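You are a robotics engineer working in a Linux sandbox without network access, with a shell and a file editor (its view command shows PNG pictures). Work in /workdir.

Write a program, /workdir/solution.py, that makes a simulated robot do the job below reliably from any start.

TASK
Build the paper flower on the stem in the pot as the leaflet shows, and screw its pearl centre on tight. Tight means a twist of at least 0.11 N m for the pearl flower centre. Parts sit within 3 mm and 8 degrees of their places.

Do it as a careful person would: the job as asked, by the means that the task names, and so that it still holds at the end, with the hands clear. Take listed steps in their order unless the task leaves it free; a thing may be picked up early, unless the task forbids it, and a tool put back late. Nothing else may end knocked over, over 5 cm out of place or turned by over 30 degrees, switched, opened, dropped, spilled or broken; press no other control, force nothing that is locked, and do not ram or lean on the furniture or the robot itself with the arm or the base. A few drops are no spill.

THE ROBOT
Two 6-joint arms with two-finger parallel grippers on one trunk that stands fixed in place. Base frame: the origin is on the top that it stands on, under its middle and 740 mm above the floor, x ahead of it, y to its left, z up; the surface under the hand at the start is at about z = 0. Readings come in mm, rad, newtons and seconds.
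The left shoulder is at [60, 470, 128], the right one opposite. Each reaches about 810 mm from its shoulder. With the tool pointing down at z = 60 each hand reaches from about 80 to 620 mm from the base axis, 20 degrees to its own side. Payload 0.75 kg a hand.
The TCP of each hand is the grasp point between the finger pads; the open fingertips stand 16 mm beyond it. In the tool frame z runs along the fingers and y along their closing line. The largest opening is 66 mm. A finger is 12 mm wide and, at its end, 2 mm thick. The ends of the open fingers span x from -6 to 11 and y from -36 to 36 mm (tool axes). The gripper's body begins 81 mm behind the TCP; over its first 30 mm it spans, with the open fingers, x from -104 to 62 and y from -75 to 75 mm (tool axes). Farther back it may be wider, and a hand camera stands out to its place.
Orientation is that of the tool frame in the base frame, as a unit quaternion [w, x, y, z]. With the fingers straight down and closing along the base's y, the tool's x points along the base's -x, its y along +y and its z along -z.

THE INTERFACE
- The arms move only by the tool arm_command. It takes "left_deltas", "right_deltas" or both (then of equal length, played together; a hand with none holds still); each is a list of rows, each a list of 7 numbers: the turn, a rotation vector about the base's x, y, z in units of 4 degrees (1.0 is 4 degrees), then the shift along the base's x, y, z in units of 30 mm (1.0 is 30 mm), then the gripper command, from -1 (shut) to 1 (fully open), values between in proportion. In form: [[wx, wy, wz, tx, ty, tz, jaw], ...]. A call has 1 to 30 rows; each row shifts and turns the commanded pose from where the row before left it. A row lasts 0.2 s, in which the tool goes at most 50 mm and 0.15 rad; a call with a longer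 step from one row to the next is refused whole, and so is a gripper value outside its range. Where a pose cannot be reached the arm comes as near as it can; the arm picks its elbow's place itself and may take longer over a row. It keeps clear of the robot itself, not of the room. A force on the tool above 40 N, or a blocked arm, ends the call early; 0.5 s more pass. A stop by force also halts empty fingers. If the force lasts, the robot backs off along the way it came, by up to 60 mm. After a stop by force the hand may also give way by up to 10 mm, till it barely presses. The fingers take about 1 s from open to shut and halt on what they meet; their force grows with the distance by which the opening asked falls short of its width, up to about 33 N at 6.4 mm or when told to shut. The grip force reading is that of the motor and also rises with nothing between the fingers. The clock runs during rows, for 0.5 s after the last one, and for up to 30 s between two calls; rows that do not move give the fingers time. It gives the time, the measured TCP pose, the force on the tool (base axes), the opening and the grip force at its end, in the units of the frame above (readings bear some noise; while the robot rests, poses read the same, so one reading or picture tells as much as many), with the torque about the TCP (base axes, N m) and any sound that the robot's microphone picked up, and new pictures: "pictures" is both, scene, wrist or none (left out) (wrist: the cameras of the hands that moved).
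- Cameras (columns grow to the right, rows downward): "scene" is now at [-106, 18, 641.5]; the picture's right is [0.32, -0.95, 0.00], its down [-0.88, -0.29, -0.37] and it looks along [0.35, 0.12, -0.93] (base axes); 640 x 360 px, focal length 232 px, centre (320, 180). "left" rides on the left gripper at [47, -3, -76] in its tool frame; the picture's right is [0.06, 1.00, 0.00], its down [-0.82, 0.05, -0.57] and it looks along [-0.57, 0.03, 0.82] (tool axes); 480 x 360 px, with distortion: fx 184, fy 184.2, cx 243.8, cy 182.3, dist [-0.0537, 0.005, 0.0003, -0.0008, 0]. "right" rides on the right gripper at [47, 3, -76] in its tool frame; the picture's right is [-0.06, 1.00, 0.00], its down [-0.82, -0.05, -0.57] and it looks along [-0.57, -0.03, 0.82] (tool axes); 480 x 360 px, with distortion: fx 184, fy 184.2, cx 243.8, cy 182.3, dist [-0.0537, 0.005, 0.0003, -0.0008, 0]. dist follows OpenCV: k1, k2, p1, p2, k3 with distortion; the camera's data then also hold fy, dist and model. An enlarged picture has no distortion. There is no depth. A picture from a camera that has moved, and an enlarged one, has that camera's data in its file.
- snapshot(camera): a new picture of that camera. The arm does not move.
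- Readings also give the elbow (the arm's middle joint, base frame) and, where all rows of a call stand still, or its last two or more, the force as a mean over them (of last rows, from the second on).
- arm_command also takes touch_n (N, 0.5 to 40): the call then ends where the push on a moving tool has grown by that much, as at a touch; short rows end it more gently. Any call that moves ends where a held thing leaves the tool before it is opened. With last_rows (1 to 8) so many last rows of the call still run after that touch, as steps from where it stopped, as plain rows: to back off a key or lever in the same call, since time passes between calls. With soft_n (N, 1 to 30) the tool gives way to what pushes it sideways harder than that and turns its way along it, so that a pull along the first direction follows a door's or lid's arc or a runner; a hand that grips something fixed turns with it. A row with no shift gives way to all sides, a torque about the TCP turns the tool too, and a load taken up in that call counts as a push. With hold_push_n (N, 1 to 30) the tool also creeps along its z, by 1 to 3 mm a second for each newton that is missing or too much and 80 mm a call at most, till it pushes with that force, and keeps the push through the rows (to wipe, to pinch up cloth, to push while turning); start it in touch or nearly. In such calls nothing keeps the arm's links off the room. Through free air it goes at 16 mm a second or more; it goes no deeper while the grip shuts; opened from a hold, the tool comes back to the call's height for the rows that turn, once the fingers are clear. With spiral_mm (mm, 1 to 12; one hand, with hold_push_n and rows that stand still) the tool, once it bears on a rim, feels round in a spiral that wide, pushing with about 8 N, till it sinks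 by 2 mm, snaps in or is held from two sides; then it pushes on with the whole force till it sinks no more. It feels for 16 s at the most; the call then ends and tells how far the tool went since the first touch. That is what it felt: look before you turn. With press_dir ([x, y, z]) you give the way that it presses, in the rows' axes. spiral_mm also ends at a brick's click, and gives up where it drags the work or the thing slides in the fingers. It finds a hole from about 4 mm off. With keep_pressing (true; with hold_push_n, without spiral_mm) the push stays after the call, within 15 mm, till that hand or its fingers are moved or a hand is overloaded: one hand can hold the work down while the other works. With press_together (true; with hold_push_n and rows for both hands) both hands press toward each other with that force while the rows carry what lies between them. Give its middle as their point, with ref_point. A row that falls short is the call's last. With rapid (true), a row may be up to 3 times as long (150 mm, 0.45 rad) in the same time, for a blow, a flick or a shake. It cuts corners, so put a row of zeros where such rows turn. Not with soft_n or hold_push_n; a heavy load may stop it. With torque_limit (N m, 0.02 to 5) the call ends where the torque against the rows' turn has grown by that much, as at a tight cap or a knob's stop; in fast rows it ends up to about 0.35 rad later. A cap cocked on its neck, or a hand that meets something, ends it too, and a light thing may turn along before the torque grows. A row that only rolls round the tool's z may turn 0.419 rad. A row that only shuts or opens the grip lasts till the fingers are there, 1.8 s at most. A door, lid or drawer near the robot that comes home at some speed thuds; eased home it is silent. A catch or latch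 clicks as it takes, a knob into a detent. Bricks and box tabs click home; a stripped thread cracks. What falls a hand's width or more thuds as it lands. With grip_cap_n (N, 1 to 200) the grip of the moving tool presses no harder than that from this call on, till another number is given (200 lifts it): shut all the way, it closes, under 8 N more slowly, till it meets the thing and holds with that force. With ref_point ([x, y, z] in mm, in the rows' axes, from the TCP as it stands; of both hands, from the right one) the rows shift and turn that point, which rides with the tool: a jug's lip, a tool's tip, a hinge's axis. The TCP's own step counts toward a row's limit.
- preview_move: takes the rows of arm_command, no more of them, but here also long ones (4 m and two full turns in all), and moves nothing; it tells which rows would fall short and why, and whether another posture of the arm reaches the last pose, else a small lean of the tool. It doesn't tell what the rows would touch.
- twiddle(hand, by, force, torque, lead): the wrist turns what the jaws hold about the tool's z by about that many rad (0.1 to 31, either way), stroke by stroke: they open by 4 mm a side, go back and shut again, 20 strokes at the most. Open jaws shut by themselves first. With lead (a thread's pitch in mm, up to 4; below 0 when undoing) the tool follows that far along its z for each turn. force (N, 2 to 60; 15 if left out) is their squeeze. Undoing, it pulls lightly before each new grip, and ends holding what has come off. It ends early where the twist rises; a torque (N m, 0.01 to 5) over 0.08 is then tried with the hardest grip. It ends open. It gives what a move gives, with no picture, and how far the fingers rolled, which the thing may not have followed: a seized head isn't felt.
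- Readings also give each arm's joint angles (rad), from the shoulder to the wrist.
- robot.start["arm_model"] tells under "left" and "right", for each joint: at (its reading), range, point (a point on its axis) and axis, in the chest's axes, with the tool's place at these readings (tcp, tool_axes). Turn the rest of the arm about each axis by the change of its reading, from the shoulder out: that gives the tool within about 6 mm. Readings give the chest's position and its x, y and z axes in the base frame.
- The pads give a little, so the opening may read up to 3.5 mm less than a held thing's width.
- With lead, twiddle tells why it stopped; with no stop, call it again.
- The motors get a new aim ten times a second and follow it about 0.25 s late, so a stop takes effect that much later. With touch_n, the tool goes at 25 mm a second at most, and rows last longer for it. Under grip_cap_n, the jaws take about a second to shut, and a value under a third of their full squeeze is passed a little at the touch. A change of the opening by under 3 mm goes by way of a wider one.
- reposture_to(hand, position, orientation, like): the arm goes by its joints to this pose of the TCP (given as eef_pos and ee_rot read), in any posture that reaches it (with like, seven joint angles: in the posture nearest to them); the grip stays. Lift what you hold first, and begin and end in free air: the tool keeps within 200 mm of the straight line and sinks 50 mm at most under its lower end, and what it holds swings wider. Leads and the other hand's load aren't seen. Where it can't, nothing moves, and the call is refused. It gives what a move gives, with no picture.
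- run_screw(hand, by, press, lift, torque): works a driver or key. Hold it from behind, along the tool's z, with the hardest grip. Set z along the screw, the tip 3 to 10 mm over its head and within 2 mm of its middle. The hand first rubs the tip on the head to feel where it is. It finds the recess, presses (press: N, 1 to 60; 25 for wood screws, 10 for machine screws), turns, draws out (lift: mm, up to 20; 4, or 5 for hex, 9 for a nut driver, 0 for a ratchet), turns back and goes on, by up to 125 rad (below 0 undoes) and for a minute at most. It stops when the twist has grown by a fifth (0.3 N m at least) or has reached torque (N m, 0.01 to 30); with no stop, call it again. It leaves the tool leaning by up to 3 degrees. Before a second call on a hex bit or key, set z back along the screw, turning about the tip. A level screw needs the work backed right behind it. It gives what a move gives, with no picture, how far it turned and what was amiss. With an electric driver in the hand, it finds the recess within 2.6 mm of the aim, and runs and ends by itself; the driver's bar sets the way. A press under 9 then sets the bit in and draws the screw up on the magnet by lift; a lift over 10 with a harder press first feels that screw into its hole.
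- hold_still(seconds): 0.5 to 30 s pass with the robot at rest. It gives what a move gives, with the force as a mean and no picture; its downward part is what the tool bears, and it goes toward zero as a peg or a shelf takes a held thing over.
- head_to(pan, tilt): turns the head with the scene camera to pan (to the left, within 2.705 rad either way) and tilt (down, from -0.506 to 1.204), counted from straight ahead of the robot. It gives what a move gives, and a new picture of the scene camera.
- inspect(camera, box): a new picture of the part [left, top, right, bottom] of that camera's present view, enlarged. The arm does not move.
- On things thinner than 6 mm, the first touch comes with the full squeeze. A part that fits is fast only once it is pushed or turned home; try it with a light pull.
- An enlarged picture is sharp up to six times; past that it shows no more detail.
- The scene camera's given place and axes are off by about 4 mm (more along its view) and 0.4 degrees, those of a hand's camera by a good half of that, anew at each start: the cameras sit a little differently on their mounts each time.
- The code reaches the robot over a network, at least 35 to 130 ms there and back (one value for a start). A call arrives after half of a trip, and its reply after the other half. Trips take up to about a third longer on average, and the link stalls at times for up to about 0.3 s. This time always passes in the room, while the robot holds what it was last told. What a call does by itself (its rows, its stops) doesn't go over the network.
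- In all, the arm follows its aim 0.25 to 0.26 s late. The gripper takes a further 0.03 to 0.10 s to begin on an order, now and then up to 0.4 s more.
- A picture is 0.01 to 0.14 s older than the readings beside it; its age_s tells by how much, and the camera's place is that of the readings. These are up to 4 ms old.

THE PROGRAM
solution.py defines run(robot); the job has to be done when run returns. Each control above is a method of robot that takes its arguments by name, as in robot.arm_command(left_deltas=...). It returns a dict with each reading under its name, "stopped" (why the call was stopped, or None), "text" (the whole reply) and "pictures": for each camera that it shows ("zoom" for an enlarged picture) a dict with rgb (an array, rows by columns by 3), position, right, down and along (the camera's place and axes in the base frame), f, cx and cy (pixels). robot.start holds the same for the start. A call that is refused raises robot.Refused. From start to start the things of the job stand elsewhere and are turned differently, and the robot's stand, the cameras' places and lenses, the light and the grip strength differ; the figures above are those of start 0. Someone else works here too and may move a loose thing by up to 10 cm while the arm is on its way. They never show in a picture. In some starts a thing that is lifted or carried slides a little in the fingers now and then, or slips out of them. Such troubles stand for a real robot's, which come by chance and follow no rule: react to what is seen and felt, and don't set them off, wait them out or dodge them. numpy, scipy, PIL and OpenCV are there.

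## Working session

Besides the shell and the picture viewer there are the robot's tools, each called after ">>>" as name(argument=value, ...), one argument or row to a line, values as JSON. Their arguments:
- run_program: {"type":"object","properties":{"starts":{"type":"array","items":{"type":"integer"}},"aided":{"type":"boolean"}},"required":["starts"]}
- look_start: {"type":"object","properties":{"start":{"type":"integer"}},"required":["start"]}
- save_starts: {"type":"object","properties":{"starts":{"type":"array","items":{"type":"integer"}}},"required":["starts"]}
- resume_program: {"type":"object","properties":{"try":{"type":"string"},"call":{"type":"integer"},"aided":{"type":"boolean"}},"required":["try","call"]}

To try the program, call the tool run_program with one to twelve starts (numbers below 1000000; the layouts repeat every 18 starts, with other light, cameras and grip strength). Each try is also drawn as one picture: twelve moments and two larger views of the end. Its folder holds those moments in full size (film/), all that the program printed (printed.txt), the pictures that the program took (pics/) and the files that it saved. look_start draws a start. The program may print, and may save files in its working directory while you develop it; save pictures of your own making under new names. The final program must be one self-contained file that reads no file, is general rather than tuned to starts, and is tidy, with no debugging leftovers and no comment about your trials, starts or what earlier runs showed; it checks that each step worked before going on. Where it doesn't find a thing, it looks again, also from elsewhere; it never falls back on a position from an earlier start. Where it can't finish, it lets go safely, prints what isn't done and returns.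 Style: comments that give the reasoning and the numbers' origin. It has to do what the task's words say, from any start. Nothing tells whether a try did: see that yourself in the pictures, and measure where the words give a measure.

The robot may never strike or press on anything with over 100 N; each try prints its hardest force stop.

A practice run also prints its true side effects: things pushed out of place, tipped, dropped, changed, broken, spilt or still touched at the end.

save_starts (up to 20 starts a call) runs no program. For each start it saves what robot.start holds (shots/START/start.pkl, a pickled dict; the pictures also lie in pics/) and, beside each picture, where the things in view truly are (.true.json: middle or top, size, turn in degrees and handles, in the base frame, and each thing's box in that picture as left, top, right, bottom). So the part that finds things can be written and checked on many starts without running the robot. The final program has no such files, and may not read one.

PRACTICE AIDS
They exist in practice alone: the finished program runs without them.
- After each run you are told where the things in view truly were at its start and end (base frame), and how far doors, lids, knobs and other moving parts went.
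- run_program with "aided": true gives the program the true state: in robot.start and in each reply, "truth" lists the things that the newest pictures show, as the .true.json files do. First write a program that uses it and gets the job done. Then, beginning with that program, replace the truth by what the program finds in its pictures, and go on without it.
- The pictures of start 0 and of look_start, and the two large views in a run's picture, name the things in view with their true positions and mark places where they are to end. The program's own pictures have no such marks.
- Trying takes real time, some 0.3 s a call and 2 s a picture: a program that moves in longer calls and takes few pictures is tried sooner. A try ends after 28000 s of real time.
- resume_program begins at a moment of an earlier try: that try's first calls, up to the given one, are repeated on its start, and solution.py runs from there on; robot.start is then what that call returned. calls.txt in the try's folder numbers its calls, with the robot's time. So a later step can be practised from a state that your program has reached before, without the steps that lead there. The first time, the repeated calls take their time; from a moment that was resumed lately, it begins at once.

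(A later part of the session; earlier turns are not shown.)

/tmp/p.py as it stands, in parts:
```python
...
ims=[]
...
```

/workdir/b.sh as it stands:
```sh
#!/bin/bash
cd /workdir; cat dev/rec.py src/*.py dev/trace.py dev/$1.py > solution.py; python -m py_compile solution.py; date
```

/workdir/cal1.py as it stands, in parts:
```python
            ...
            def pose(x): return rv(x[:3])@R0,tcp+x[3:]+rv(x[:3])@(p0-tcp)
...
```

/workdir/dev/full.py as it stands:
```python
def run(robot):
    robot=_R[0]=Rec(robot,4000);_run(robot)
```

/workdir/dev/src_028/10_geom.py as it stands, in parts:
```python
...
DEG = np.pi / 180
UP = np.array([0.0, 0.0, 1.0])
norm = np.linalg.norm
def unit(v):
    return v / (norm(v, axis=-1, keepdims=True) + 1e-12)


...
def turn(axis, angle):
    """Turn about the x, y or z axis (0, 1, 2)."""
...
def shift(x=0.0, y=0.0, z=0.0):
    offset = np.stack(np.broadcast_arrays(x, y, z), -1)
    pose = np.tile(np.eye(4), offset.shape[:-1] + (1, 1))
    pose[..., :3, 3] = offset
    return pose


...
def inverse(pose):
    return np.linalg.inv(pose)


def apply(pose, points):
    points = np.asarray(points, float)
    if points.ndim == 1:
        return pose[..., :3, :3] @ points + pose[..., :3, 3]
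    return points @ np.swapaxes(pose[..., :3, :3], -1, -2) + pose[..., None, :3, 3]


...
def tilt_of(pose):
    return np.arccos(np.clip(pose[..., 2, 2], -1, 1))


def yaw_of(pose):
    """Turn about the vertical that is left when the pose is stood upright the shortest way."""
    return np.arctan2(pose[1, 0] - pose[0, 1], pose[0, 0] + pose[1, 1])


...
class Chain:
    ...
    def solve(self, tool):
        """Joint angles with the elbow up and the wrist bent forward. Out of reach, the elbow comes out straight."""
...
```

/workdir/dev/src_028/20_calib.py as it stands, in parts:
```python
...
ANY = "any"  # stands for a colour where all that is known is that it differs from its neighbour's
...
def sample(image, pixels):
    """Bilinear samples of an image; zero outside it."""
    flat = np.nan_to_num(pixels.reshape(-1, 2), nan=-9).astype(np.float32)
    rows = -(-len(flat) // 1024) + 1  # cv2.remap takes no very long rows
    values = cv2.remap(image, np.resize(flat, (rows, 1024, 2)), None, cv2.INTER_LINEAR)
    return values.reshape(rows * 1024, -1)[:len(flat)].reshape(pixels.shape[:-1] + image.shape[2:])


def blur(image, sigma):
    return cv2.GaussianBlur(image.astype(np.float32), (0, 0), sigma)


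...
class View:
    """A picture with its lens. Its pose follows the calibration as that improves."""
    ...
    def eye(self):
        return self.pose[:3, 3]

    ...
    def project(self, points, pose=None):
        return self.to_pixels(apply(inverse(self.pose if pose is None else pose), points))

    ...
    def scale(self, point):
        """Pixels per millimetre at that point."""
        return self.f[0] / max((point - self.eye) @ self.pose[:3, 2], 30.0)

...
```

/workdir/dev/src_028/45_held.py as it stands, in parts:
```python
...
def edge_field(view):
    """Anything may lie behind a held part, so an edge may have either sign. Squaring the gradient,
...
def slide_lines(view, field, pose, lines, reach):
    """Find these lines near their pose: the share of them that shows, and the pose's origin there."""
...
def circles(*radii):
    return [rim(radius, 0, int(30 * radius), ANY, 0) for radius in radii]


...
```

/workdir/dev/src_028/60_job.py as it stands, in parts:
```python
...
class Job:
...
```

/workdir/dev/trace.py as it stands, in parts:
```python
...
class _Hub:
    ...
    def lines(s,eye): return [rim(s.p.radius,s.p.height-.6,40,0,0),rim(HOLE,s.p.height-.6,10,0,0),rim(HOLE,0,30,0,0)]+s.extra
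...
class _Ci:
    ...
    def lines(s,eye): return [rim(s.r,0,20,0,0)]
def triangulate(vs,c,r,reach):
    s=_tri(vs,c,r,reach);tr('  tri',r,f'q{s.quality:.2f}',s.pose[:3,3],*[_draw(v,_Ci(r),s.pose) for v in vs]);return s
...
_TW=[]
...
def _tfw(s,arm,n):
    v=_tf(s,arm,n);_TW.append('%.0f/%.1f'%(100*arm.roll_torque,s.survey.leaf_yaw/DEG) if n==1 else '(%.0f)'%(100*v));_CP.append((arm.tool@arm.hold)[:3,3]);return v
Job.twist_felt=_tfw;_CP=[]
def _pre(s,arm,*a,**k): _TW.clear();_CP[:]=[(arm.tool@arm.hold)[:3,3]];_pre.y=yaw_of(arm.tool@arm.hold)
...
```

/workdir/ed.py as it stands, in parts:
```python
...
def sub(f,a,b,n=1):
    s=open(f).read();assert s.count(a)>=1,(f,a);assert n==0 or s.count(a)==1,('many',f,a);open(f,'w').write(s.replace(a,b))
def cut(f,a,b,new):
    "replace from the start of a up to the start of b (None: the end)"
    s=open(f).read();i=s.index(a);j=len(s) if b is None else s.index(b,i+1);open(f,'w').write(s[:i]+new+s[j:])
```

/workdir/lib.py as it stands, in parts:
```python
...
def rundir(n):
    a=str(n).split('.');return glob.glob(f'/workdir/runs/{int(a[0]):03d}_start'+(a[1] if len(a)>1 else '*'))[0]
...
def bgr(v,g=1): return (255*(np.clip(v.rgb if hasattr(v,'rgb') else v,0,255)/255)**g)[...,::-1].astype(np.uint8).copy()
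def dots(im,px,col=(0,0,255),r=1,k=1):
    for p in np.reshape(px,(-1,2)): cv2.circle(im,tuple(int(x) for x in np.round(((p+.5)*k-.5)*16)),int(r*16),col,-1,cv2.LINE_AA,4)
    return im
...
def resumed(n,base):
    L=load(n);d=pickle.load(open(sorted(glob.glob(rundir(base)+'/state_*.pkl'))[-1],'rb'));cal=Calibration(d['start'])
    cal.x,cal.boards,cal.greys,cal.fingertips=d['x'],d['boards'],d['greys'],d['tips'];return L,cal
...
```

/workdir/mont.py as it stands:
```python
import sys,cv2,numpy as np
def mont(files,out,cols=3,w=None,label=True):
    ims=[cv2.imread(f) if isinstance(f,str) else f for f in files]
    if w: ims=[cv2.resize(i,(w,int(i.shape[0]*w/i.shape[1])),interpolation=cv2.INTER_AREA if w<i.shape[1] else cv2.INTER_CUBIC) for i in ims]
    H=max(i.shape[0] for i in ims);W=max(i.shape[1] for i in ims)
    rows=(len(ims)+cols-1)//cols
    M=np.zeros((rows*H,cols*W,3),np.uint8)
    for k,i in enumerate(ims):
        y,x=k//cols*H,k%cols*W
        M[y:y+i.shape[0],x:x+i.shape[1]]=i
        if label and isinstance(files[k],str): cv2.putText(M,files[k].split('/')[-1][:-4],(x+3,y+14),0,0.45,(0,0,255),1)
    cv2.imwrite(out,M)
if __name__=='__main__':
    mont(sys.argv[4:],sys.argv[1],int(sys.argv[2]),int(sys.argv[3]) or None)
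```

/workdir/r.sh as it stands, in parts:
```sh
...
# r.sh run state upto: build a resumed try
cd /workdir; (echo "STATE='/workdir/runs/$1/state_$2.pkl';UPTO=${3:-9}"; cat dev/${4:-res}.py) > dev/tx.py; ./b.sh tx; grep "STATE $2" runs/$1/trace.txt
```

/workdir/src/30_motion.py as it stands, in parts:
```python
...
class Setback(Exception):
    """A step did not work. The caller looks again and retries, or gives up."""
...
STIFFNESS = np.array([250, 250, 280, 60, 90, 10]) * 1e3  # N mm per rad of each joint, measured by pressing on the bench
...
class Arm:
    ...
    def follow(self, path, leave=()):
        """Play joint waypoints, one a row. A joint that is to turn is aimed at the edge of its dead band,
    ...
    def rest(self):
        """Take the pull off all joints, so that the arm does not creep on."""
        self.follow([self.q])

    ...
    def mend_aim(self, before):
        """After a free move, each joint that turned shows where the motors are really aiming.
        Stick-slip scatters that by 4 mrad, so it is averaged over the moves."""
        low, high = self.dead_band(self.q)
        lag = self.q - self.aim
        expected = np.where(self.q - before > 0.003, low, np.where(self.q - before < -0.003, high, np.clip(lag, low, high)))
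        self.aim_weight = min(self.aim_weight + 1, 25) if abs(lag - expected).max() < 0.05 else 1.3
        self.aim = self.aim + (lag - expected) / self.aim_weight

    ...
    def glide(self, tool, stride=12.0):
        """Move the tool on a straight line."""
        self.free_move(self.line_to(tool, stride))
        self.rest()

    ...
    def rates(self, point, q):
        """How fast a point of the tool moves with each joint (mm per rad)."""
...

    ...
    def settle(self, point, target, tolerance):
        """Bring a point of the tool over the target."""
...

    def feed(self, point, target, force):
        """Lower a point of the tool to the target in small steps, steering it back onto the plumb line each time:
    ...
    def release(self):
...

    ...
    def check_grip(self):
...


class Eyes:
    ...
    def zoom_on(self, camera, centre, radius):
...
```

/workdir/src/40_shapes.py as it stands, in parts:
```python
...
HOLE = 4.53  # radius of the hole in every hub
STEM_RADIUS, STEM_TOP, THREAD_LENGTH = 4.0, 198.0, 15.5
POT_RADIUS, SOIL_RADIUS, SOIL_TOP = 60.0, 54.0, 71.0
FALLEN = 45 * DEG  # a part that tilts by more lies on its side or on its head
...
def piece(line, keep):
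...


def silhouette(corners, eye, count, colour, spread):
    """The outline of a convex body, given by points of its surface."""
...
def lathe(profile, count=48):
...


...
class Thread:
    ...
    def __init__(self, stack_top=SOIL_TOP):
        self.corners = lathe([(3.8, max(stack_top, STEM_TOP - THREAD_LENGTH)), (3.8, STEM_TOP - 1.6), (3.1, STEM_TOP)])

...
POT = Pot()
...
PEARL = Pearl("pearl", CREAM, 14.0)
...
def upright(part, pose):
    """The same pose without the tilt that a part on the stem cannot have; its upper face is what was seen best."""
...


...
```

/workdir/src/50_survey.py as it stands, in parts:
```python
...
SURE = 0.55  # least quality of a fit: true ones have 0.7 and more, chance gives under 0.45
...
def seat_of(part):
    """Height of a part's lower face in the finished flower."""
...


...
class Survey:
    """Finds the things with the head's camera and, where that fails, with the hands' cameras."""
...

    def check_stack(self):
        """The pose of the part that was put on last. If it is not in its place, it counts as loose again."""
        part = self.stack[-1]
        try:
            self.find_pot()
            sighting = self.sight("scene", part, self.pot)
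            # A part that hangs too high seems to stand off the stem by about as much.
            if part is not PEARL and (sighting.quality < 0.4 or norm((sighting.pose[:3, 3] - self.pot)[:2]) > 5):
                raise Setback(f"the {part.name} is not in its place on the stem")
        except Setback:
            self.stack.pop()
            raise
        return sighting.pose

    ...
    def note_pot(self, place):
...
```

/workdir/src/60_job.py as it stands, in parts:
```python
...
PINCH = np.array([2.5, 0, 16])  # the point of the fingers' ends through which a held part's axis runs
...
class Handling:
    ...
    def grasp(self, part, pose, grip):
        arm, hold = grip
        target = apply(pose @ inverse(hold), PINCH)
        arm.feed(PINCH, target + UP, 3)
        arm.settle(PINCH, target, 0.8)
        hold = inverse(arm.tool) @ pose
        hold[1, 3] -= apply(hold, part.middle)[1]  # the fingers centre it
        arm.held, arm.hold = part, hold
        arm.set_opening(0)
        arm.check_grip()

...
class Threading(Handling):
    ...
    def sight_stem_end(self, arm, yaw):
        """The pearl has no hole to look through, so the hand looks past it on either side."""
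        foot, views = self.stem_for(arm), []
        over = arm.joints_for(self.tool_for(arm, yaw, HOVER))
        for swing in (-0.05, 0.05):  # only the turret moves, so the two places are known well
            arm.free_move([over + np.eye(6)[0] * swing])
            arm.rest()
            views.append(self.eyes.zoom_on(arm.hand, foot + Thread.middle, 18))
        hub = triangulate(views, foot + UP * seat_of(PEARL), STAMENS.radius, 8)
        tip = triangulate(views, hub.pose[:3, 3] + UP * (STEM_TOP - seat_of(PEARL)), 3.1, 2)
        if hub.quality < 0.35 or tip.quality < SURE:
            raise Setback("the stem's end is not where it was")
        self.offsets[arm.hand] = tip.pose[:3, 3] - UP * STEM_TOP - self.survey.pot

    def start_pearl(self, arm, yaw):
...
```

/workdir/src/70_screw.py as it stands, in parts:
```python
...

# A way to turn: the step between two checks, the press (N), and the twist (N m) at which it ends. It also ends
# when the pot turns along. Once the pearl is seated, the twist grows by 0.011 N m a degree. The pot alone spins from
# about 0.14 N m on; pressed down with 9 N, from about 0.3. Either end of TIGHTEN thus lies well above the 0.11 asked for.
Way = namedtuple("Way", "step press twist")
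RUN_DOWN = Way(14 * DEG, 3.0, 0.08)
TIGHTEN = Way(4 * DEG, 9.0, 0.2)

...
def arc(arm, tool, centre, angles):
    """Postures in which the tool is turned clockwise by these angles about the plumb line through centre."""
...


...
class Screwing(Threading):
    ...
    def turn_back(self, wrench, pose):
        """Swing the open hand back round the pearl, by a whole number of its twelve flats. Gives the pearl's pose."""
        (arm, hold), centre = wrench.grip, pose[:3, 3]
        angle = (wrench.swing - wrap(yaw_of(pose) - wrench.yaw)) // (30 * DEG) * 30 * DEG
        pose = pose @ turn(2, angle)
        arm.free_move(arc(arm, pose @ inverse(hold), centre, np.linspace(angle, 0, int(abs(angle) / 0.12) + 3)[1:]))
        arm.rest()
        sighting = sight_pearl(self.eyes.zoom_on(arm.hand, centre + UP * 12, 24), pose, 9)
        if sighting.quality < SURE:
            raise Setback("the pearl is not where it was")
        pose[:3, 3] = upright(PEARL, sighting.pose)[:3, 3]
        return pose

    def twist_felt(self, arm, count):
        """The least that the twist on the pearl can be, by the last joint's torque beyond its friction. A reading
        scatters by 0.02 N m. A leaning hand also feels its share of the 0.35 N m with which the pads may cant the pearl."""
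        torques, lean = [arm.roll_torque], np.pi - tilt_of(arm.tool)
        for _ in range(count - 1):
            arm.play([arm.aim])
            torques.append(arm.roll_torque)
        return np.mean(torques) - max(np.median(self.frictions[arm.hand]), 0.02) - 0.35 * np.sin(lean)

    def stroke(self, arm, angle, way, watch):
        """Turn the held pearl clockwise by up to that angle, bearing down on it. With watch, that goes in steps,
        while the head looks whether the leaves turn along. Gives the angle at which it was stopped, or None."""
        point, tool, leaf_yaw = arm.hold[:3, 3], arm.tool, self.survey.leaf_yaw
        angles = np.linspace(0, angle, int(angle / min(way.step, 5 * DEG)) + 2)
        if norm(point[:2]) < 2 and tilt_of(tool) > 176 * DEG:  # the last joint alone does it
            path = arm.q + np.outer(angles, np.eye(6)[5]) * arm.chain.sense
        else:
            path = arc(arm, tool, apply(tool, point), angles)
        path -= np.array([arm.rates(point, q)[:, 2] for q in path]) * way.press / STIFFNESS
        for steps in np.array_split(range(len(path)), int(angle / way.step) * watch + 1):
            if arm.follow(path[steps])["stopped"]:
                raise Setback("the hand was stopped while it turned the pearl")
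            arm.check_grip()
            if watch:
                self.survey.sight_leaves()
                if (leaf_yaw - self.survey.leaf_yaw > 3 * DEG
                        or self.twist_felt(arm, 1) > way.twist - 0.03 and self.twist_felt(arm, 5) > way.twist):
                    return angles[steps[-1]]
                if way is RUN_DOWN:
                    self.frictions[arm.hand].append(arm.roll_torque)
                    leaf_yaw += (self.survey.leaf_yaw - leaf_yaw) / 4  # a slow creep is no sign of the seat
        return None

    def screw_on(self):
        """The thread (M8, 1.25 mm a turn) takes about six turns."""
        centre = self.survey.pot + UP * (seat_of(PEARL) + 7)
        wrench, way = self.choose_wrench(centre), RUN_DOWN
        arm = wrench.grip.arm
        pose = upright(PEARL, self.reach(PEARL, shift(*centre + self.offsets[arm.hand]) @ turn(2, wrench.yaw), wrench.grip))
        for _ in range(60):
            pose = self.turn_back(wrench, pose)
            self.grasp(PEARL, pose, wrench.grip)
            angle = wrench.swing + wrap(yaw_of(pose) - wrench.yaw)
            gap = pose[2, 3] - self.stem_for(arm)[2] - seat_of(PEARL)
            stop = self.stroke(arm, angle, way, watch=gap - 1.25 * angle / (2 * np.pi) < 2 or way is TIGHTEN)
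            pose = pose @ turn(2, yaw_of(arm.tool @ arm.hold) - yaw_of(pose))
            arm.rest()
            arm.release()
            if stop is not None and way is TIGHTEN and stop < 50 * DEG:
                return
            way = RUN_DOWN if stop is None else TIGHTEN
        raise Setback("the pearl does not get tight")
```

```bash
cd /workdir && cat > /tmp/a.py <<'E'
from lib import *
def plan(v,pot):
    s=np.arange(-64,64,.5);g=pot+np.stack(np.meshgrid(s,s,[SOIL_TOP],indexing='xy'),-1)[:,:,0]
    px=v.project(g);im=sample(np.log(v.rgb.mean(2)+20),px);im=blur(im,1)-blur(im,4)
    im=im/np.sqrt(blur(im**2,8)+.03**2)
    return im*(norm(g[...,:2]-pot[:2],axis=-1)<52)
def turned(a,b):
    best=[]
    for ang in np.arange(-25,6,1.):
        M=cv2.getRotationMatrix2D((128,128),-ang,1);t=cv2.warpAffine(a,M,(256,256))[24:-24,24:-24]
        _,s,_,loc=cv2.minMaxLoc(cv2.matchTemplate(b,t,cv2.TM_CCORR_NORMED));best.append((round(s,2),ang,(loc[0]-24)/2,(loc[1]-24)/2))
    return max(best),np.median([b[0] for b in best])
for n,base,rng in((30,'16.2',[(489,506),(532,570),(590,596),(606,617)]),):
  L,cal=resumed(n,base)
  for a,b in rng:
    ref=None;ims=[]
    for i in range(a,b):
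        k,kw,r=L[i]
        if k!='inspect' or kw['camera']!='scene':continue
        v=View(r['pictures']['zoom'],'scene',cal);t={t['name'].split()[0]:t for t in r['truth']}['weighted']
        if ref is None: pot=np.r_[t['centre'][:2],0]-[1,2,0];ref=plan(v,pot).astype(np.float32);y0=t['yaw']
        p=plan(v,pot).astype(np.float32);t0=time.time();print(i,t['yaw']-y0,turned(ref,p),'%.2f'%(time.time()-t0),v.scale(pot+UP*71));ims.append(p)
    if a==532:cv2.imwrite('/tmp/a.png',np.hstack(ims[::4])*50+128)
E
./py /tmp/a.py
```

```text
489 0.0 ((1.0, np.float64(0.0), 0.0, 0.0), np.float64(0.08)) 0.06 2.0460252544175286
491 0.0 ((0.92, np.float64(0.0), 0.0, 0.0), np.float64(0.08)) 0.06 2.0460252544175286
493 0.0 ((0.89, np.float64(0.0), 0.0, 0.5), np.float64(0.08)) 0.06 2.046025344730295
495 0.0 ((0.84, np.float64(0.0), 0.0, 0.5), np.float64(0.09)) 0.06 2.046025344730295
497 0.0 ((0.83, np.float64(0.0), 0.0, 0.5), np.float64(0.08)) 0.06 2.046025344730295
499 0.0 ((0.88, np.float64(0.0), 0.0, 0.5), np.float64(0.08)) 0.06 2.046025344730295
501 0.0 ((0.87, np.float64(0.0), 0.0, 0.5), np.float64(0.08)) 0.06 2.046025344730295
503 0.0 ((0.85, np.float64(0.0), 0.5, 0.5), np.float64(0.08)) 0.06 2.046025344730295
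505 -1.0 ((0.87, np.float64(-1.0), 1.0, 0.5), np.float64(0.08)) 0.06 2.046025344730295
532 0.0 ((1.0, np.float64(0.0), 0.0, 0.0), np.float64(0.08)) 0.06 2.0420689581961007
534 0.0 ((0.97, np.float64(0.0), 0.0, 0.0), np.float64(0.08)) 0.06 2.0420690494278086
536 0.0 ((0.97, np.float64(0.0), 0.0, 0.0), np.float64(0.08)) 0.06 2.0420690494278086
538 0.0 ((0.97, np.float64(0.0), 0.0, 0.0), np.float64(0.08)) 0.06 2.0420690494278086
540 0.0 ((0.97, np.float64(0.0), 0.0, 0.0), np.float64(0.08)) 0.06 2.0420690494278086
542 0.0 ((0.96, np.float64(0.0), 0.0, 0.0), np.float64(0.08)) 0.06 2.0420690494278086
544 0.0 ((0.95, np.float64(0.0), 0.0, 0.0), np.float64(0.08)) 0.06 2.0420690494278086
546 -4.0 ((0.74, np.float64(-3.0), 3.0, 1.0), np.float64(0.09)) 0.06 2.0420169672475437
548 -5.0 ((0.72, np.float64(-5.0), 3.5, 1.5), np.float64(0.08)) 0.06 2.0420494146483508
550 -8.0 ((0.68, np.float64(-8.0), 6.0, 1.5), np.float64(0.09)) 0.06 2.0420169672475437
552 -10.0 ((0.66, np.float64(-9.0), 7.0, 2.0), np.float64(0.09)) 0.06 2.042015238759563
554 -11.0 ((0.65, np.float64(-11.0), 8.5, 2.0), np.float64(0.09)) 0.06 2.042015238759563
556 -12.0 ((0.62, np.float64(-12.0), 9.0, 1.5), np.float64(0.09)) 0.05 2.0420495058601857
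558 -12.0 ((0.6, np.float64(-12.0), 9.0, 1.5), np.float64(0.09)) 0.06 2.0420495058601857
560 -12.0 ((0.61, np.float64(-12.0), 9.0, 1.5), np.float64(0.09)) 0.05 2.0420689581961007
562 -13.0 ((0.6, np.float64(-12.0), 9.0, 1.5), np.float64(0.09)) 0.05 2.0420690494278086
564 -13.0 ((0.59, np.float64(-12.0), 9.0, 1.5), np.float64(0.09)) 0.05 2.0420494146483508
566 -13.0 ((0.59, np.float64(-13.0), 9.5, 1.0), np.float64(0.08)) 0.05 2.0420494146483508
568 -17.0 ((0.59, np.float64(-17.0), 11.5, -1.5), np.float64(0.08)) 0.05 2.041967109528124
590 0.0 ((1.0, np.float64(0.0), 0.0, 0.0), np.float64(0.07)) 0.05 2.034937650788057
592 -3.0 ((0.76, np.float64(-3.0), 2.5, 0.5), np.float64(0.08)) 0.05 2.0349375542137325
594 -13.0 ((0.62, np.float64(-13.0), 7.5, -2.0), np.float64(0.08)) 0.06 2.0349375542137325
606 0.0 ((1.0, np.float64(0.0), 0.0, 0.0), np.float64(0.07)) 0.05 2.025680545571362
608 0.0 ((0.92, np.float64(0.0), 0.0, 0.0), np.float64(0.07)) 0.05 2.0256224630373953
610 -1.0 ((0.91, np.float64(0.0), 0.0, 0.0), np.float64(0.07)) 0.05 2.0256224630373953
612 -1.0 ((0.89, np.float64(0.0), 0.0, 0.0), np.float64(0.07)) 0.06 2.0256223630103904
614 -2.0 ((0.81, np.float64(-1.0), 1.0, 0.0), np.float64(0.07)) 0.06 2.0256223630103904
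616 -4.0 ((0.72, np.float64(-4.0), 2.5, 1.0), np.float64(0.08)) 0.05 2.0256224630373953[ WARN:0@2.433] global loadsave.cpp:1063 imwrite_ Unsupported depth image for selected encoder is fallbacked to CV_8U.
```

View /tmp/a.png

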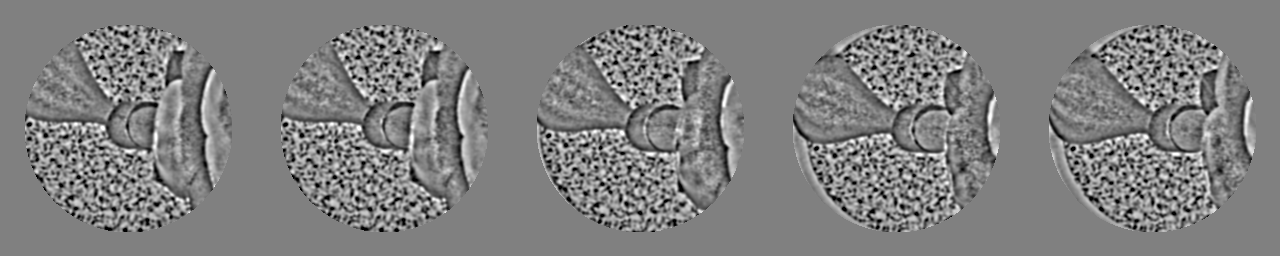

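```bash
cd /workdir && grep -c "tri 12" runs/02[2-9]*/trace.txt runs/030*/trace.txt; cat > /tmp/a.py <<'E'
from lib import *
import re
def tri2(views,centre,lines,reach):
    shares, across = [], []
    for view in views:
        share, point = slide_lines(view, edge_field(view), shift(*centre), lines(view.eye-centre), reach)
        ray = unit(point - view.eye);shares.append(share);across.append(np.eye(3) - np.outer(ray, ray))
    centre = np.linalg.solve(sum(across), sum(flatten @ view.eye for flatten, view in zip(across, views)))
    stray = max(norm(flatten @ (centre - view.eye)) for flatten, view in zip(across, views))
    return centre,np.mean(shares),stray
ims=[]
for n,b in ((26,None),(27,None),(28,None),(29,None),(30,None)):
    d=rundir(n);L,cal=resumed(n,'16.'+d.split('start')[1])
    for m in re.finditer(r'\[(\d+) \w+\]\s+tri 12.0 q\S+ \[(.*?)\]',open(d+'/trace.txt').read()):
        i=int(m[1]);hub=np.array(m[2].split(),float)
        vs=[View(r['pictures']['zoom'],kw['camera'],cal) for k,kw,r in L[:i+1] if k=='inspect' and r is not None and L.index((k,kw,r))>=0][-2:] if 0 else [View(L[j][2]['pictures']['zoom'],L[j][1]['camera'],cal) for j in [j for j in range(i+1) if L[j][0]=='inspect'][-2:]]
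        out=f'{n} {i} {hub}'
        for r in (2.4,2.6,2.8,3.1):
            c,s,st=tri2(vs,hub+UP*10,lambda e:circles(r),2);out+=f' | {r} {(c-hub).round(1)} {s:.2f}'
        f=lambda e:circles(2.55)+[piece(l,l.points[:,2]>-8.9) for l in [silhouette(lathe([(3.8,-9),(3.8,-1.4),(2.55,0)]),e,140,ANY,0)]]
        c,s,st=tri2(vs,hub+UP*10,f,2);out+=f' | sil {(c-hub).round(1)} {s:.2f} {st:.1f}'
        print(out);v=vs[0];p=v.project(c).astype(int);im=dots(cv2.resize(bgr(v,.8),None,fx=2,fy=2,interpolation=cv2.INTER_CUBIC),v.project(c+np.concatenate([l.points[::5] for l in f(v.eye-c)])),k=2);ims.append(cv2.getRectSubPix(im,(300,300),(2.*p[0],2.*p[1]-40)))
ims+=[ims[0]*0]*(-len(ims)%5);cv2.imwrite('/tmp/a.png',np.vstack([np.hstack(ims[i:i+5]) for i in range(0,len(ims),5)]))
E
./py /tmp/a.py
```

```text
runs/022_start1/trace.txt:0
runs/023_start1/trace.txt:0
runs/024_start1/trace.txt:1
runs/025_start1/trace.txt:0
runs/026_start1/trace.txt:0
runs/027_start1/trace.txt:0
runs/028_start1/trace.txt:0
runs/029_start2/trace.txt:1
runs/030_start2/trace.txt:5
29 38 [398.6   6.6 186.2] | 2.4 [ 0.4 -0.8 11. ] 0.48 | 2.6 [-0.6 -0.1 12.5] 0.64 | 2.8 [-0.4 -0.3 12. ] 0.85 | 3.1 [-0.4 -0.3 12. ] 0.74 | sil [-0.6 -0.2 12.6] 0.66 0.2
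30 40 [398.7   6.7 186.6] | 2.4 [ 0.1  0.2 11.8] 0.53 | 2.6 [-0.4 -0.1 11.9] 0.69 | 2.8 [-0.4 -0.2 11.9] 0.80 | 3.1 [-0.3 -0.4 11.7] 0.49 | sil [-0.5 -0.  12.1] 0.65 0.0
30 80 [398.3   6.8 187.2] | 2.4 [ 0.1 -0.1 11.3] 0.51 | 2.6 [-0.3 -0.3 11.7] 0.66 | 2.8 [-0.3 -0.3 11.7] 0.76 | 3.1 [-0.9  1.  12.3] 0.46 | sil [-0.6  0.  12.2] 0.62 0.2
30 92 [398.4   7.1 187.5] | 2.4 [-0.1  0.1 11.8] 0.55 | 2.6 [-0.2 -0.4 11.4] 0.71 | 2.8 [-0.4 -0.3 11.7] 0.80 | 3.1 [-0.3 -0.3 11.7] 0.53 | sil [-0.5 -0.2 11.9] 0.64 0.0
30 130 [398.5   6.8 186.9] | 2.4 [-0.1  0.2 11.7] 0.51 | 2.6 [-0.4 -0.3 11.7] 0.71 | 2.8 [-0.4 -0.3 11.7] 0.79 | 3.1 [-0.5 -0.2 11.9] 0.51 | sil [-0.5 -0.2 11.9] 0.65 0.0
30 142 [398.8   6.4 186.4] | 2.4 [-0.2  0.3 12.1] 0.55 | 2.6 [-0.4 -0.1 11.9] 0.70 | 2.8 [-0.4 -0.1 11.9] 0.78 | 3.1 [-0.5 -0.  12.2] 0.58 | sil [-0.6  0.1 12.1] 0.68 0.0
```

View /tmp/a.png

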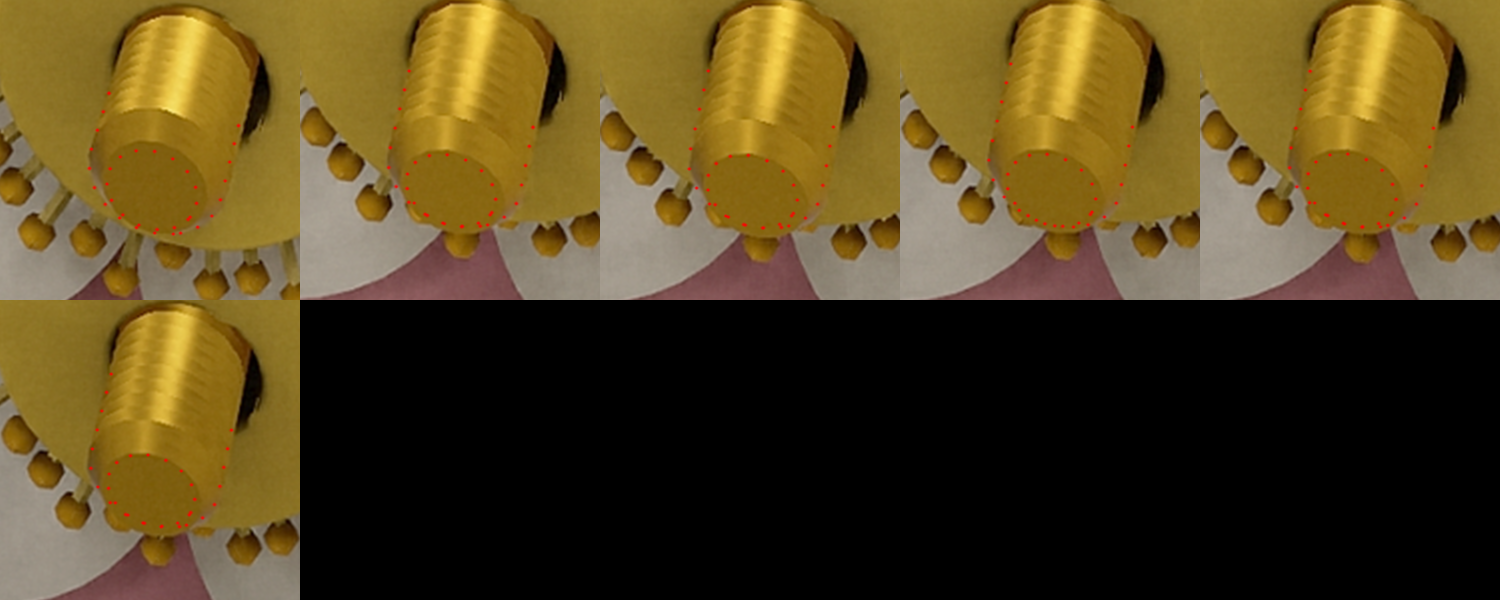

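```bash
cd /workdir && cat > /tmp/e.py <<'E'
from ed import *
f='src/40_shapes.py'
sub(f,"STEM_RADIUS, STEM_TOP, THREAD_LENGTH = 4.0, 198.0, 15.5","STEM_RADIUS, STEM_TOP, THREAD_LENGTH = 4.0, 198.0, 15.5\nSTEM_FLAT = 2.8  # radius of the stem's flat top, inside its chamfer")
sub(f,"(3.8, STEM_TOP - 1.6), (3.1, STEM_TOP)])","(3.8, STEM_TOP - 1.8), (STEM_FLAT, STEM_TOP)])")
f='src/60_job.py'
sub(f,'''        tip = triangulate(views, hub.pose[:3, 3] + UP * (STEM_TOP - seat_of(PEARL)), 3.1, 2)
        if hub.quality < 0.35 or tip.quality < SURE:
            raise Setback("the stem's end is not where it was")
        self.offsets[arm.hand] = tip.pose[:3, 3] - UP * STEM_TOP - self.survey.pot
''','''        above = hub.pose[:3, 3] + UP * 11.8  # so far the stem stands out beyond the hub's edge
        tip = triangulate(views, above, STEM_FLAT, 1.5)
        if hub.quality < 0.35 or max(hub.quality, tip.quality) < SURE:
            raise Setback("the stem's end is not where it was")
        self.offsets[arm.hand] = (tip.pose[:3, 3] if tip.quality > SURE else above) - UP * STEM_TOP - self.survey.pot
''')
sub(f,'''        arm.feed(PINCH, target + UP, 3)
        arm.settle(PINCH, target, 0.8)
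''','''        if norm(apply(arm.tool, PINCH) - target) > 4:
            arm.glide(pose @ inverse(hold), 4)
        for _ in range(2):  # steering a leaning hand also lifts it a little
            arm.feed(PINCH, target + UP, 3)
            arm.settle(PINCH, target, 0.8)
''')
f='src/30_motion.py'
sub(f,'''        """After a free move, each joint that turned shows where the motors are really aiming.
        Stick-slip scatters that by 4 mrad, so it is averaged over the moves."""''','''        """After a free move, each joint that turned shows where the motors are really aiming. Stick-slip scatters
        that by 4 mrad, so it is averaged: over few moves where the arm is nearly straight, since there
        a millimetre's drift of the aim is worth 10 mrad at the elbow."""''')
sub(f,'''        self.aim_weight = min(self.aim_weight + 1, 25) if abs(lag - expected).max() < 0.05 else 1.3
''','''        memory = 3 if self.q[2] - self.chain.crank < 0.9 else 15
        self.aim_weight = min(self.aim_weight + 1, memory) if abs(lag - expected).max() < 0.05 else 1.3
''')
f='src/50_survey.py'
sub(f,'''    def check_stack(self):''','''    def sight_gravel(self):
        """A plan of the soil in half-millimetre cells, in which only its grain is left."""
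        view = self.eyes.zoom_on("scene", self.pot + POT.middle, POT_RADIUS + 15)
        steps = np.arange(-64, 64, 0.5)
        grid = np.stack(np.meshgrid(steps, steps, [SOIL_TOP]), -1)[:, :, 0]
        plan = sample(np.log(view.rgb.mean(2) + 20), view.project(self.pot + grid))
        grain = blur(plan, 1) - blur(plan, 4)
        return grain / np.sqrt(blur(grain ** 2, 8) + 0.001) * (norm(grid[..., :2], axis=-1) < SOIL_RADIUS - 2)

    def pot_turn(self, before):
        """How far the pot has turned clockwise since that plan of its gravel was made; None if it is hidden.
        The right turn scores 0.6 and more, any other about 0.1."""
        now, size, degrees = self.sight_gravel(), len(before), np.arange(-6.0, 30)
        turned = (cv2.warpAffine(before, cv2.getRotationMatrix2D((size / 2,) * 2, angle, 1), (size,) * 2) for angle in degrees)
        scores = [cv2.matchTemplate(now, plan[24:-24, 24:-24], cv2.TM_CCORR_NORMED).max() for plan in turned]
        return degrees[np.argmax(scores)] * DEG if max(scores) > 0.1 + np.median(scores) else None

    def check_stack(self):''')
f='src/70_screw.py'
cut(f,'''        point, tool, leaf_yaw =''','''    def screw_on''','''        point, tool = arm.hold[:3, 3], arm.tool
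        angles = np.linspace(0, angle, int(angle / min(way.step, 5 * DEG)) + 2)
        if norm(point[:2]) < 2 and tilt_of(tool) > 176 * DEG:  # the last joint alone does it
            path = arm.q + np.outer(angles, np.eye(6)[5]) * arm.chain.sense
        else:
            path = arc(arm, tool, apply(tool, point), angles)
        press = np.interp(angles, [16 * DEG, 60 * DEG], [way.press, RUN_DOWN.press])  # the pot is to give before the pads do
        path -= np.array([arm.rates(point, q)[:, 2] for q in path]) * press[:, None] / STIFFNESS
        gravel, pot_turns = self.survey.sight_gravel() if watch else None, [0.0]
        for steps in np.array_split(range(len(path)), int(angle / way.step) * watch + 1):
            if arm.follow(path[steps])["stopped"]:
                raise Setback("the hand was stopped while it turned the pearl")
            arm.check_grip()
            if watch:
                pot_turns.append(self.survey.pot_turn(gravel) or pot_turns[-1])
                if (np.ptp(pot_turns[-6:]) > way.follow
                        or self.twist_felt(arm, 1) > way.twist - 0.03 and self.twist_felt(arm, 5) > way.twist):
                    return angles[steps[-1]]
                if way is RUN_DOWN:
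                    self.frictions[arm.hand].append(arm.roll_torque)
        return None

''')
sub(f,'''# A way to turn: the step between two checks, the press (N), and the twist (N m) at which it ends. It also ends
# when the pot turns along. Once''','''# A way to turn: the step between two checks, the press (N), and what ends it: that twist (N m), or that the pot
# follows by more than that angle. Once''')
sub(f,'''"step press twist")
RUN_DOWN = Way(14 * DEG, 3.0, 0.08)
TIGHTEN = Way(4 * DEG, 9.0, 0.2)''','''"step press twist follow")
RUN_DOWN = Way(12 * DEG, 3.0, 0.1, 2.5 * DEG)
TIGHTEN = Way(4 * DEG, 9.0, 0.2, 3.5 * DEG)''')
sub(f,"A leaning hand also feels its share of the 0.35 N m with which the pads may cant the pearl.","A leaning hand also feels its share of the 0.15 N m with which the pads may cant the pearl.")
sub(f,"- 0.35 * np.sin(lean)","- 0.15 * np.sin(lean)")
sub(f,'''            pose = pose @ turn(2, yaw_of(arm.tool @ arm.hold) - yaw_of(pose))
            arm.rest()
            arm.release()
            if stop is not None and way is TIGHTEN and stop < 50 * DEG:''','''            pose = pose @ turn(2, yaw_of(arm.tool @ arm.hold) - yaw_of(pose))
            if way is TIGHTEN:
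                arm.rest()
            arm.release()
            if stop is not None and way is TIGHTEN and stop < 45 * DEG:''')
sub(f,'''        pose[:3, 3] = upright(PEARL, sighting.pose)[:3, 3]
''','''        pose[:3, 3] = upright(PEARL, sighting.pose)[:3, 3]
        self.survey.note_pot(pose[:3, 3] - self.offsets[arm.hand])
''')
f='dev/trace.py'
sub(f,"_TW.append('%.0f/%.1f'%(100*arm.roll_torque,s.survey.leaf_yaw/DEG) if n==1","_TW.append('%.0f'%(100*arm.roll_torque) if n==1")
sub(f,"Job.twist_felt=_tfw;","""_pt=Survey.pot_turn
def _ptw(s,b):
    v=_pt(s,b);t={t['name'].split()[0]:t['yaw'] for t in _LT}
    if v!=0:_TW.append('<%s>'%(v and round(v/DEG)))
    return v
Survey.pot_turn=_ptw
Job.twist_felt=_tfw;""")
E
./py /tmp/e.py && sed -n '/def stroke/,$p' src/70_screw.py && sed -i 's/Rec(robot,4000)/Rec(robot,3600)/' dev/full.py && ./b.sh full
```

```text
    def stroke(self, arm, angle, way, watch):
        """Turn the held pearl clockwise by up to that angle, bearing down on it. With watch, that goes in steps,
        while the head looks whether the leaves turn along. Gives the angle at which it was stopped, or None."""
        point, tool = arm.hold[:3, 3], arm.tool
        angles = np.linspace(0, angle, int(angle / min(way.step, 5 * DEG)) + 2)
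        if norm(point[:2]) < 2 and tilt_of(tool) > 176 * DEG:  # the last joint alone does it
            path = arm.q + np.outer(angles, np.eye(6)[5]) * arm.chain.sense
        else:
            path = arc(arm, tool, apply(tool, point), angles)
        press = np.interp(angles, [16 * DEG, 60 * DEG], [way.press, RUN_DOWN.press])  # the pot is to give before the pads do
        path -= np.array([arm.rates(point, q)[:, 2] for q in path]) * press[:, None] / STIFFNESS
        gravel, pot_turns = self.survey.sight_gravel() if watch else None, [0.0]
        for steps in np.array_split(range(len(path)), int(angle / way.step) * watch + 1):
            if arm.follow(path[steps])["stopped"]:
                raise Setback("the hand was stopped while it turned the pearl")
            arm.check_grip()
            if watch:
                pot_turns.append(self.survey.pot_turn(gravel) or pot_turns[-1])
                if (np.ptp(pot_turns[-6:]) > way.follow
                        or self.twist_felt(arm, 1) > way.twist - 0.03 and self.twist_felt(arm, 5) > way.twist):
                    return angles[steps[-1]]
                if way is RUN_DOWN:
                    self.frictions[arm.hand].append(arm.roll_torque)
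        return None

    def screw_on(self):
        """The thread (M8, 1.25 mm a turn) takes about six turns."""
        centre = self.survey.pot + UP * (seat_of(PEARL) + 7)
        wrench, way = self.choose_wrench(centre), RUN_DOWN
        arm = wrench.grip.arm
        pose = upright(PEARL, self.reach(PEARL, shift(*centre + self.offsets[arm.hand]) @ turn(2, wrench.yaw), wrench.grip))
        for _ in range(60):
            pose = self.turn_back(wrench, pose)
            self.grasp(PEARL, pose, wrench.grip)
            angle = wrench.swing + wrap(yaw_of(pose) - wrench.yaw)
            gap = pose[2, 3] - self.stem_for(arm)[2] - seat_of(PEARL)
            stop = self.stroke(arm, angle, way, watch=gap - 1.25 * angle / (2 * np.pi) < 2 or way is TIGHTEN)
            pose = pose @ turn(2, yaw_of(arm.tool @ arm.hold) - yaw_of(pose))
            if way is TIGHTEN:
                arm.rest()
            arm.release()
            if stop is not None and way is TIGHTEN and stop < 45 * DEG:
                return
            way = RUN_DOWN if stop is None else TIGHTEN
        raise Setback("the pearl does not get tight")
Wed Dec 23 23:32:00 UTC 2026
```

>>> run_program(
  starts=[7,9],
  aided=true,
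)

```text
start 7: the program ran to its end; ended at 1033 s after 827 calls; force stops 0; side effects: none; picture: runs/031_start7/film.png
truly, at the start (base frame, mm): weighted flower pot middle [210.0, 20.0, 99.0], turned 74.0 degrees; green paper leaf pair middle [145.0, -142.0, 12.0], turned 2.0 degrees; green stem sleeve middle [408.0, 85.0, 10.0], turned 174.0 degrees; teal paper calyx middle [409.0, -249.0, 12.0], turned 78.0 degrees; large purple petal ring middle [376.0, 330.0, 21.0], turned 87.0 degrees; pink petal ring middle [135.0, 296.0, 12.0], turned 6.0 degrees; small white petal ring middle [415.0, 10.0, 7.0], turned 179.0 degrees; yellow stamen ring middle [326.0, -13.0, 6.0], turned -87.0 degrees; pearl flower centre middle [100.0, -259.0, 12.0], turned -160.0 degrees; leaf board middle [345.0, -226.0, 3.0], turned -90.0 degrees; petal board middle [313.0, 268.0, 3.0], turned -93.0 degrees; flower leaflet middle [619.0, 5.0, 133.0], turned -93.0 degrees; orange t-shirt middle [297.0, 537.0, 40.0], its own corners (two of the hem, then the upper outer ends) [[378.0, 556.0, 11.0], [298.0, 570.0, 6.0], [224.0, 604.0, 6.0], [329.0, 459.0, 11.0]], the middle of its top edge [217.0, 499.0, 16.0], 19% lying open; t-shirt tray middle [383.0, 543.0, 23.0], turned -90.0 degrees
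truly, at the end (base frame, mm): weighted flower pot middle [210.0, 20.0, 99.0], turned 72.0 degrees; green paper leaf pair middle [211.0, 21.0, 82.0], turned -70.0 degrees; green stem sleeve middle [211.0, 20.0, 104.0], turned 108.0 degrees; teal paper calyx middle [213.0, 17.0, 133.0], turned -50.0 degrees; large purple petal ring middle [210.0, 21.0, 154.0], turned 18.0 degrees; pink petal ring middle [210.0, 20.0, 162.0], turned 169.0 degrees; small white petal ring middle [209.0, 22.0, 170.0], turned 109.0 degrees; yellow stamen ring middle [211.0, 20.0, 181.0], turned 142.0 degrees; pearl flower centre middle [210.0, 20.0, 199.0], turned 128.0 degrees; orange t-shirt middle [297.0, 537.0, 40.0], its own corners (two of the hem, then the upper outer ends) [[378.0, 556.0, 11.0], [298.0, 570.0, 6.0], [224.0, 604.0, 6.0], [329.0, 459.0, 11.0]], the middle of its top edge [217.0, 499.0, 16.0], 19% lying open; t-shirt tray middle [383.0, 543.0, 23.0], turned -90.0 degrees; blue t-shirt middle [467.0, 549.0, 34.0], its own corners (two of the hem, then the upper outer ends) [[514.0, 572.0, 6.0], [501.0, 512.0, 5.0], [480.0, 470.0, 5.0], [436.0, 579.0, 5.0]], the middle of its top edge [480.0, 493.0, 33.0], 19% lying open; petal board middle [313.0, 268.0, 3.0], turned -93.0 degrees; leaf board middle [345.0, -226.0, 3.0], turned -90.0 degrees
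Setback: the calyx is not where it was.

start 9: the program ran to its end; ended at 1120 s after 947 calls; force stops 0; side effects: none; picture: runs/031_start9/film.png
truly, at the start (base frame, mm): weighted flower pot middle [390.0, 7.0, 99.0], turned -117.0 degrees; green paper leaf pair middle [428.0, -235.0, 18.0], turned 98.0 degrees; green stem sleeve middle [129.0, 203.0, 23.0], turned -1.0 degrees; teal paper calyx middle [303.0, -372.0, 11.0], turned 129.0 degrees; large purple petal ring middle [403.0, 330.0, 21.0], turned 90.0 degrees; pink petal ring middle [154.0, 18.0, 12.0], turned 121.0 degrees; small white petal ring middle [108.0, -168.0, 7.0], turned 76.0 degrees; yellow stamen ring middle [477.0, 186.0, 12.0], turned -156.0 degrees; pearl flower centre middle [189.0, -294.0, 16.0], turned -165.0 degrees; leaf board middle [343.0, -235.0, 3.0], turned -90.0 degrees; petal board middle [343.0, 265.0, 3.0], turned -90.0 degrees; flower leaflet middle [624.0, 0.0, 133.0], turned -89.0 degrees; orange t-shirt middle [297.0, 537.0, 40.0], its own corners (two of the hem, then the upper outer ends) [[378.0, 556.0, 11.0], [298.0, 570.0, 6.0], [224.0, 604.0, 6.0], [329.0, 459.0, 11.0]], the middle of its top edge [217.0, 499.0, 16.0], 19% lying open
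truly, at the end (base frame, mm): weighted flower pot middle [381.0, 11.0, 99.0], turned -144.0 degrees; green paper leaf pair middle [381.0, 11.0, 82.0], turned 130.0 degrees; green stem sleeve middle [380.0, 11.0, 104.0], turned -108.0 degrees; teal paper calyx middle [380.0, 7.0, 133.0], turned -97.0 degrees; large purple petal ring middle [381.0, 12.0, 154.0], turned -77.0 degrees; pink petal ring middle [381.0, 11.0, 162.0], turned 13.0 degrees; small white petal ring middle [381.0, 9.0, 170.0], turned -87.0 degrees; yellow stamen ring middle [381.0, 11.0, 181.0], turned 46.0 degrees; pearl flower centre middle [381.0, 11.0, 199.0], turned -16.0 degrees; orange t-shirt middle [297.0, 537.0, 40.0], its own corners (two of the hem, then the upper outer ends) [[378.0, 556.0, 11.0], [298.0, 570.0, 6.0], [224.0, 604.0, 6.0], [329.0, 459.0, 11.0]], the middle of its top edge [217.0, 499.0, 16.0], 19% lying open; t-shirt tray middle [383.0, 543.0, 23.0], turned -90.0 degrees; blue t-shirt middle [467.0, 549.0, 34.0], its own corners (two of the hem, then the upper outer ends) [[514.0, 572.0, 6.0], [501.0, 512.0, 5.0], [480.0, 470.0, 5.0], [436.0, 579.0, 5.0]], the middle of its top edge [480.0, 493.0, 33.0], 19% lying open; petal board middle [343.0, 265.0, 3.0], turned -90.0 degrees; leaf board middle [343.0, -235.0, 3.0], turned -90.0 degrees
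Setback: the pink ring is not where it was.
```

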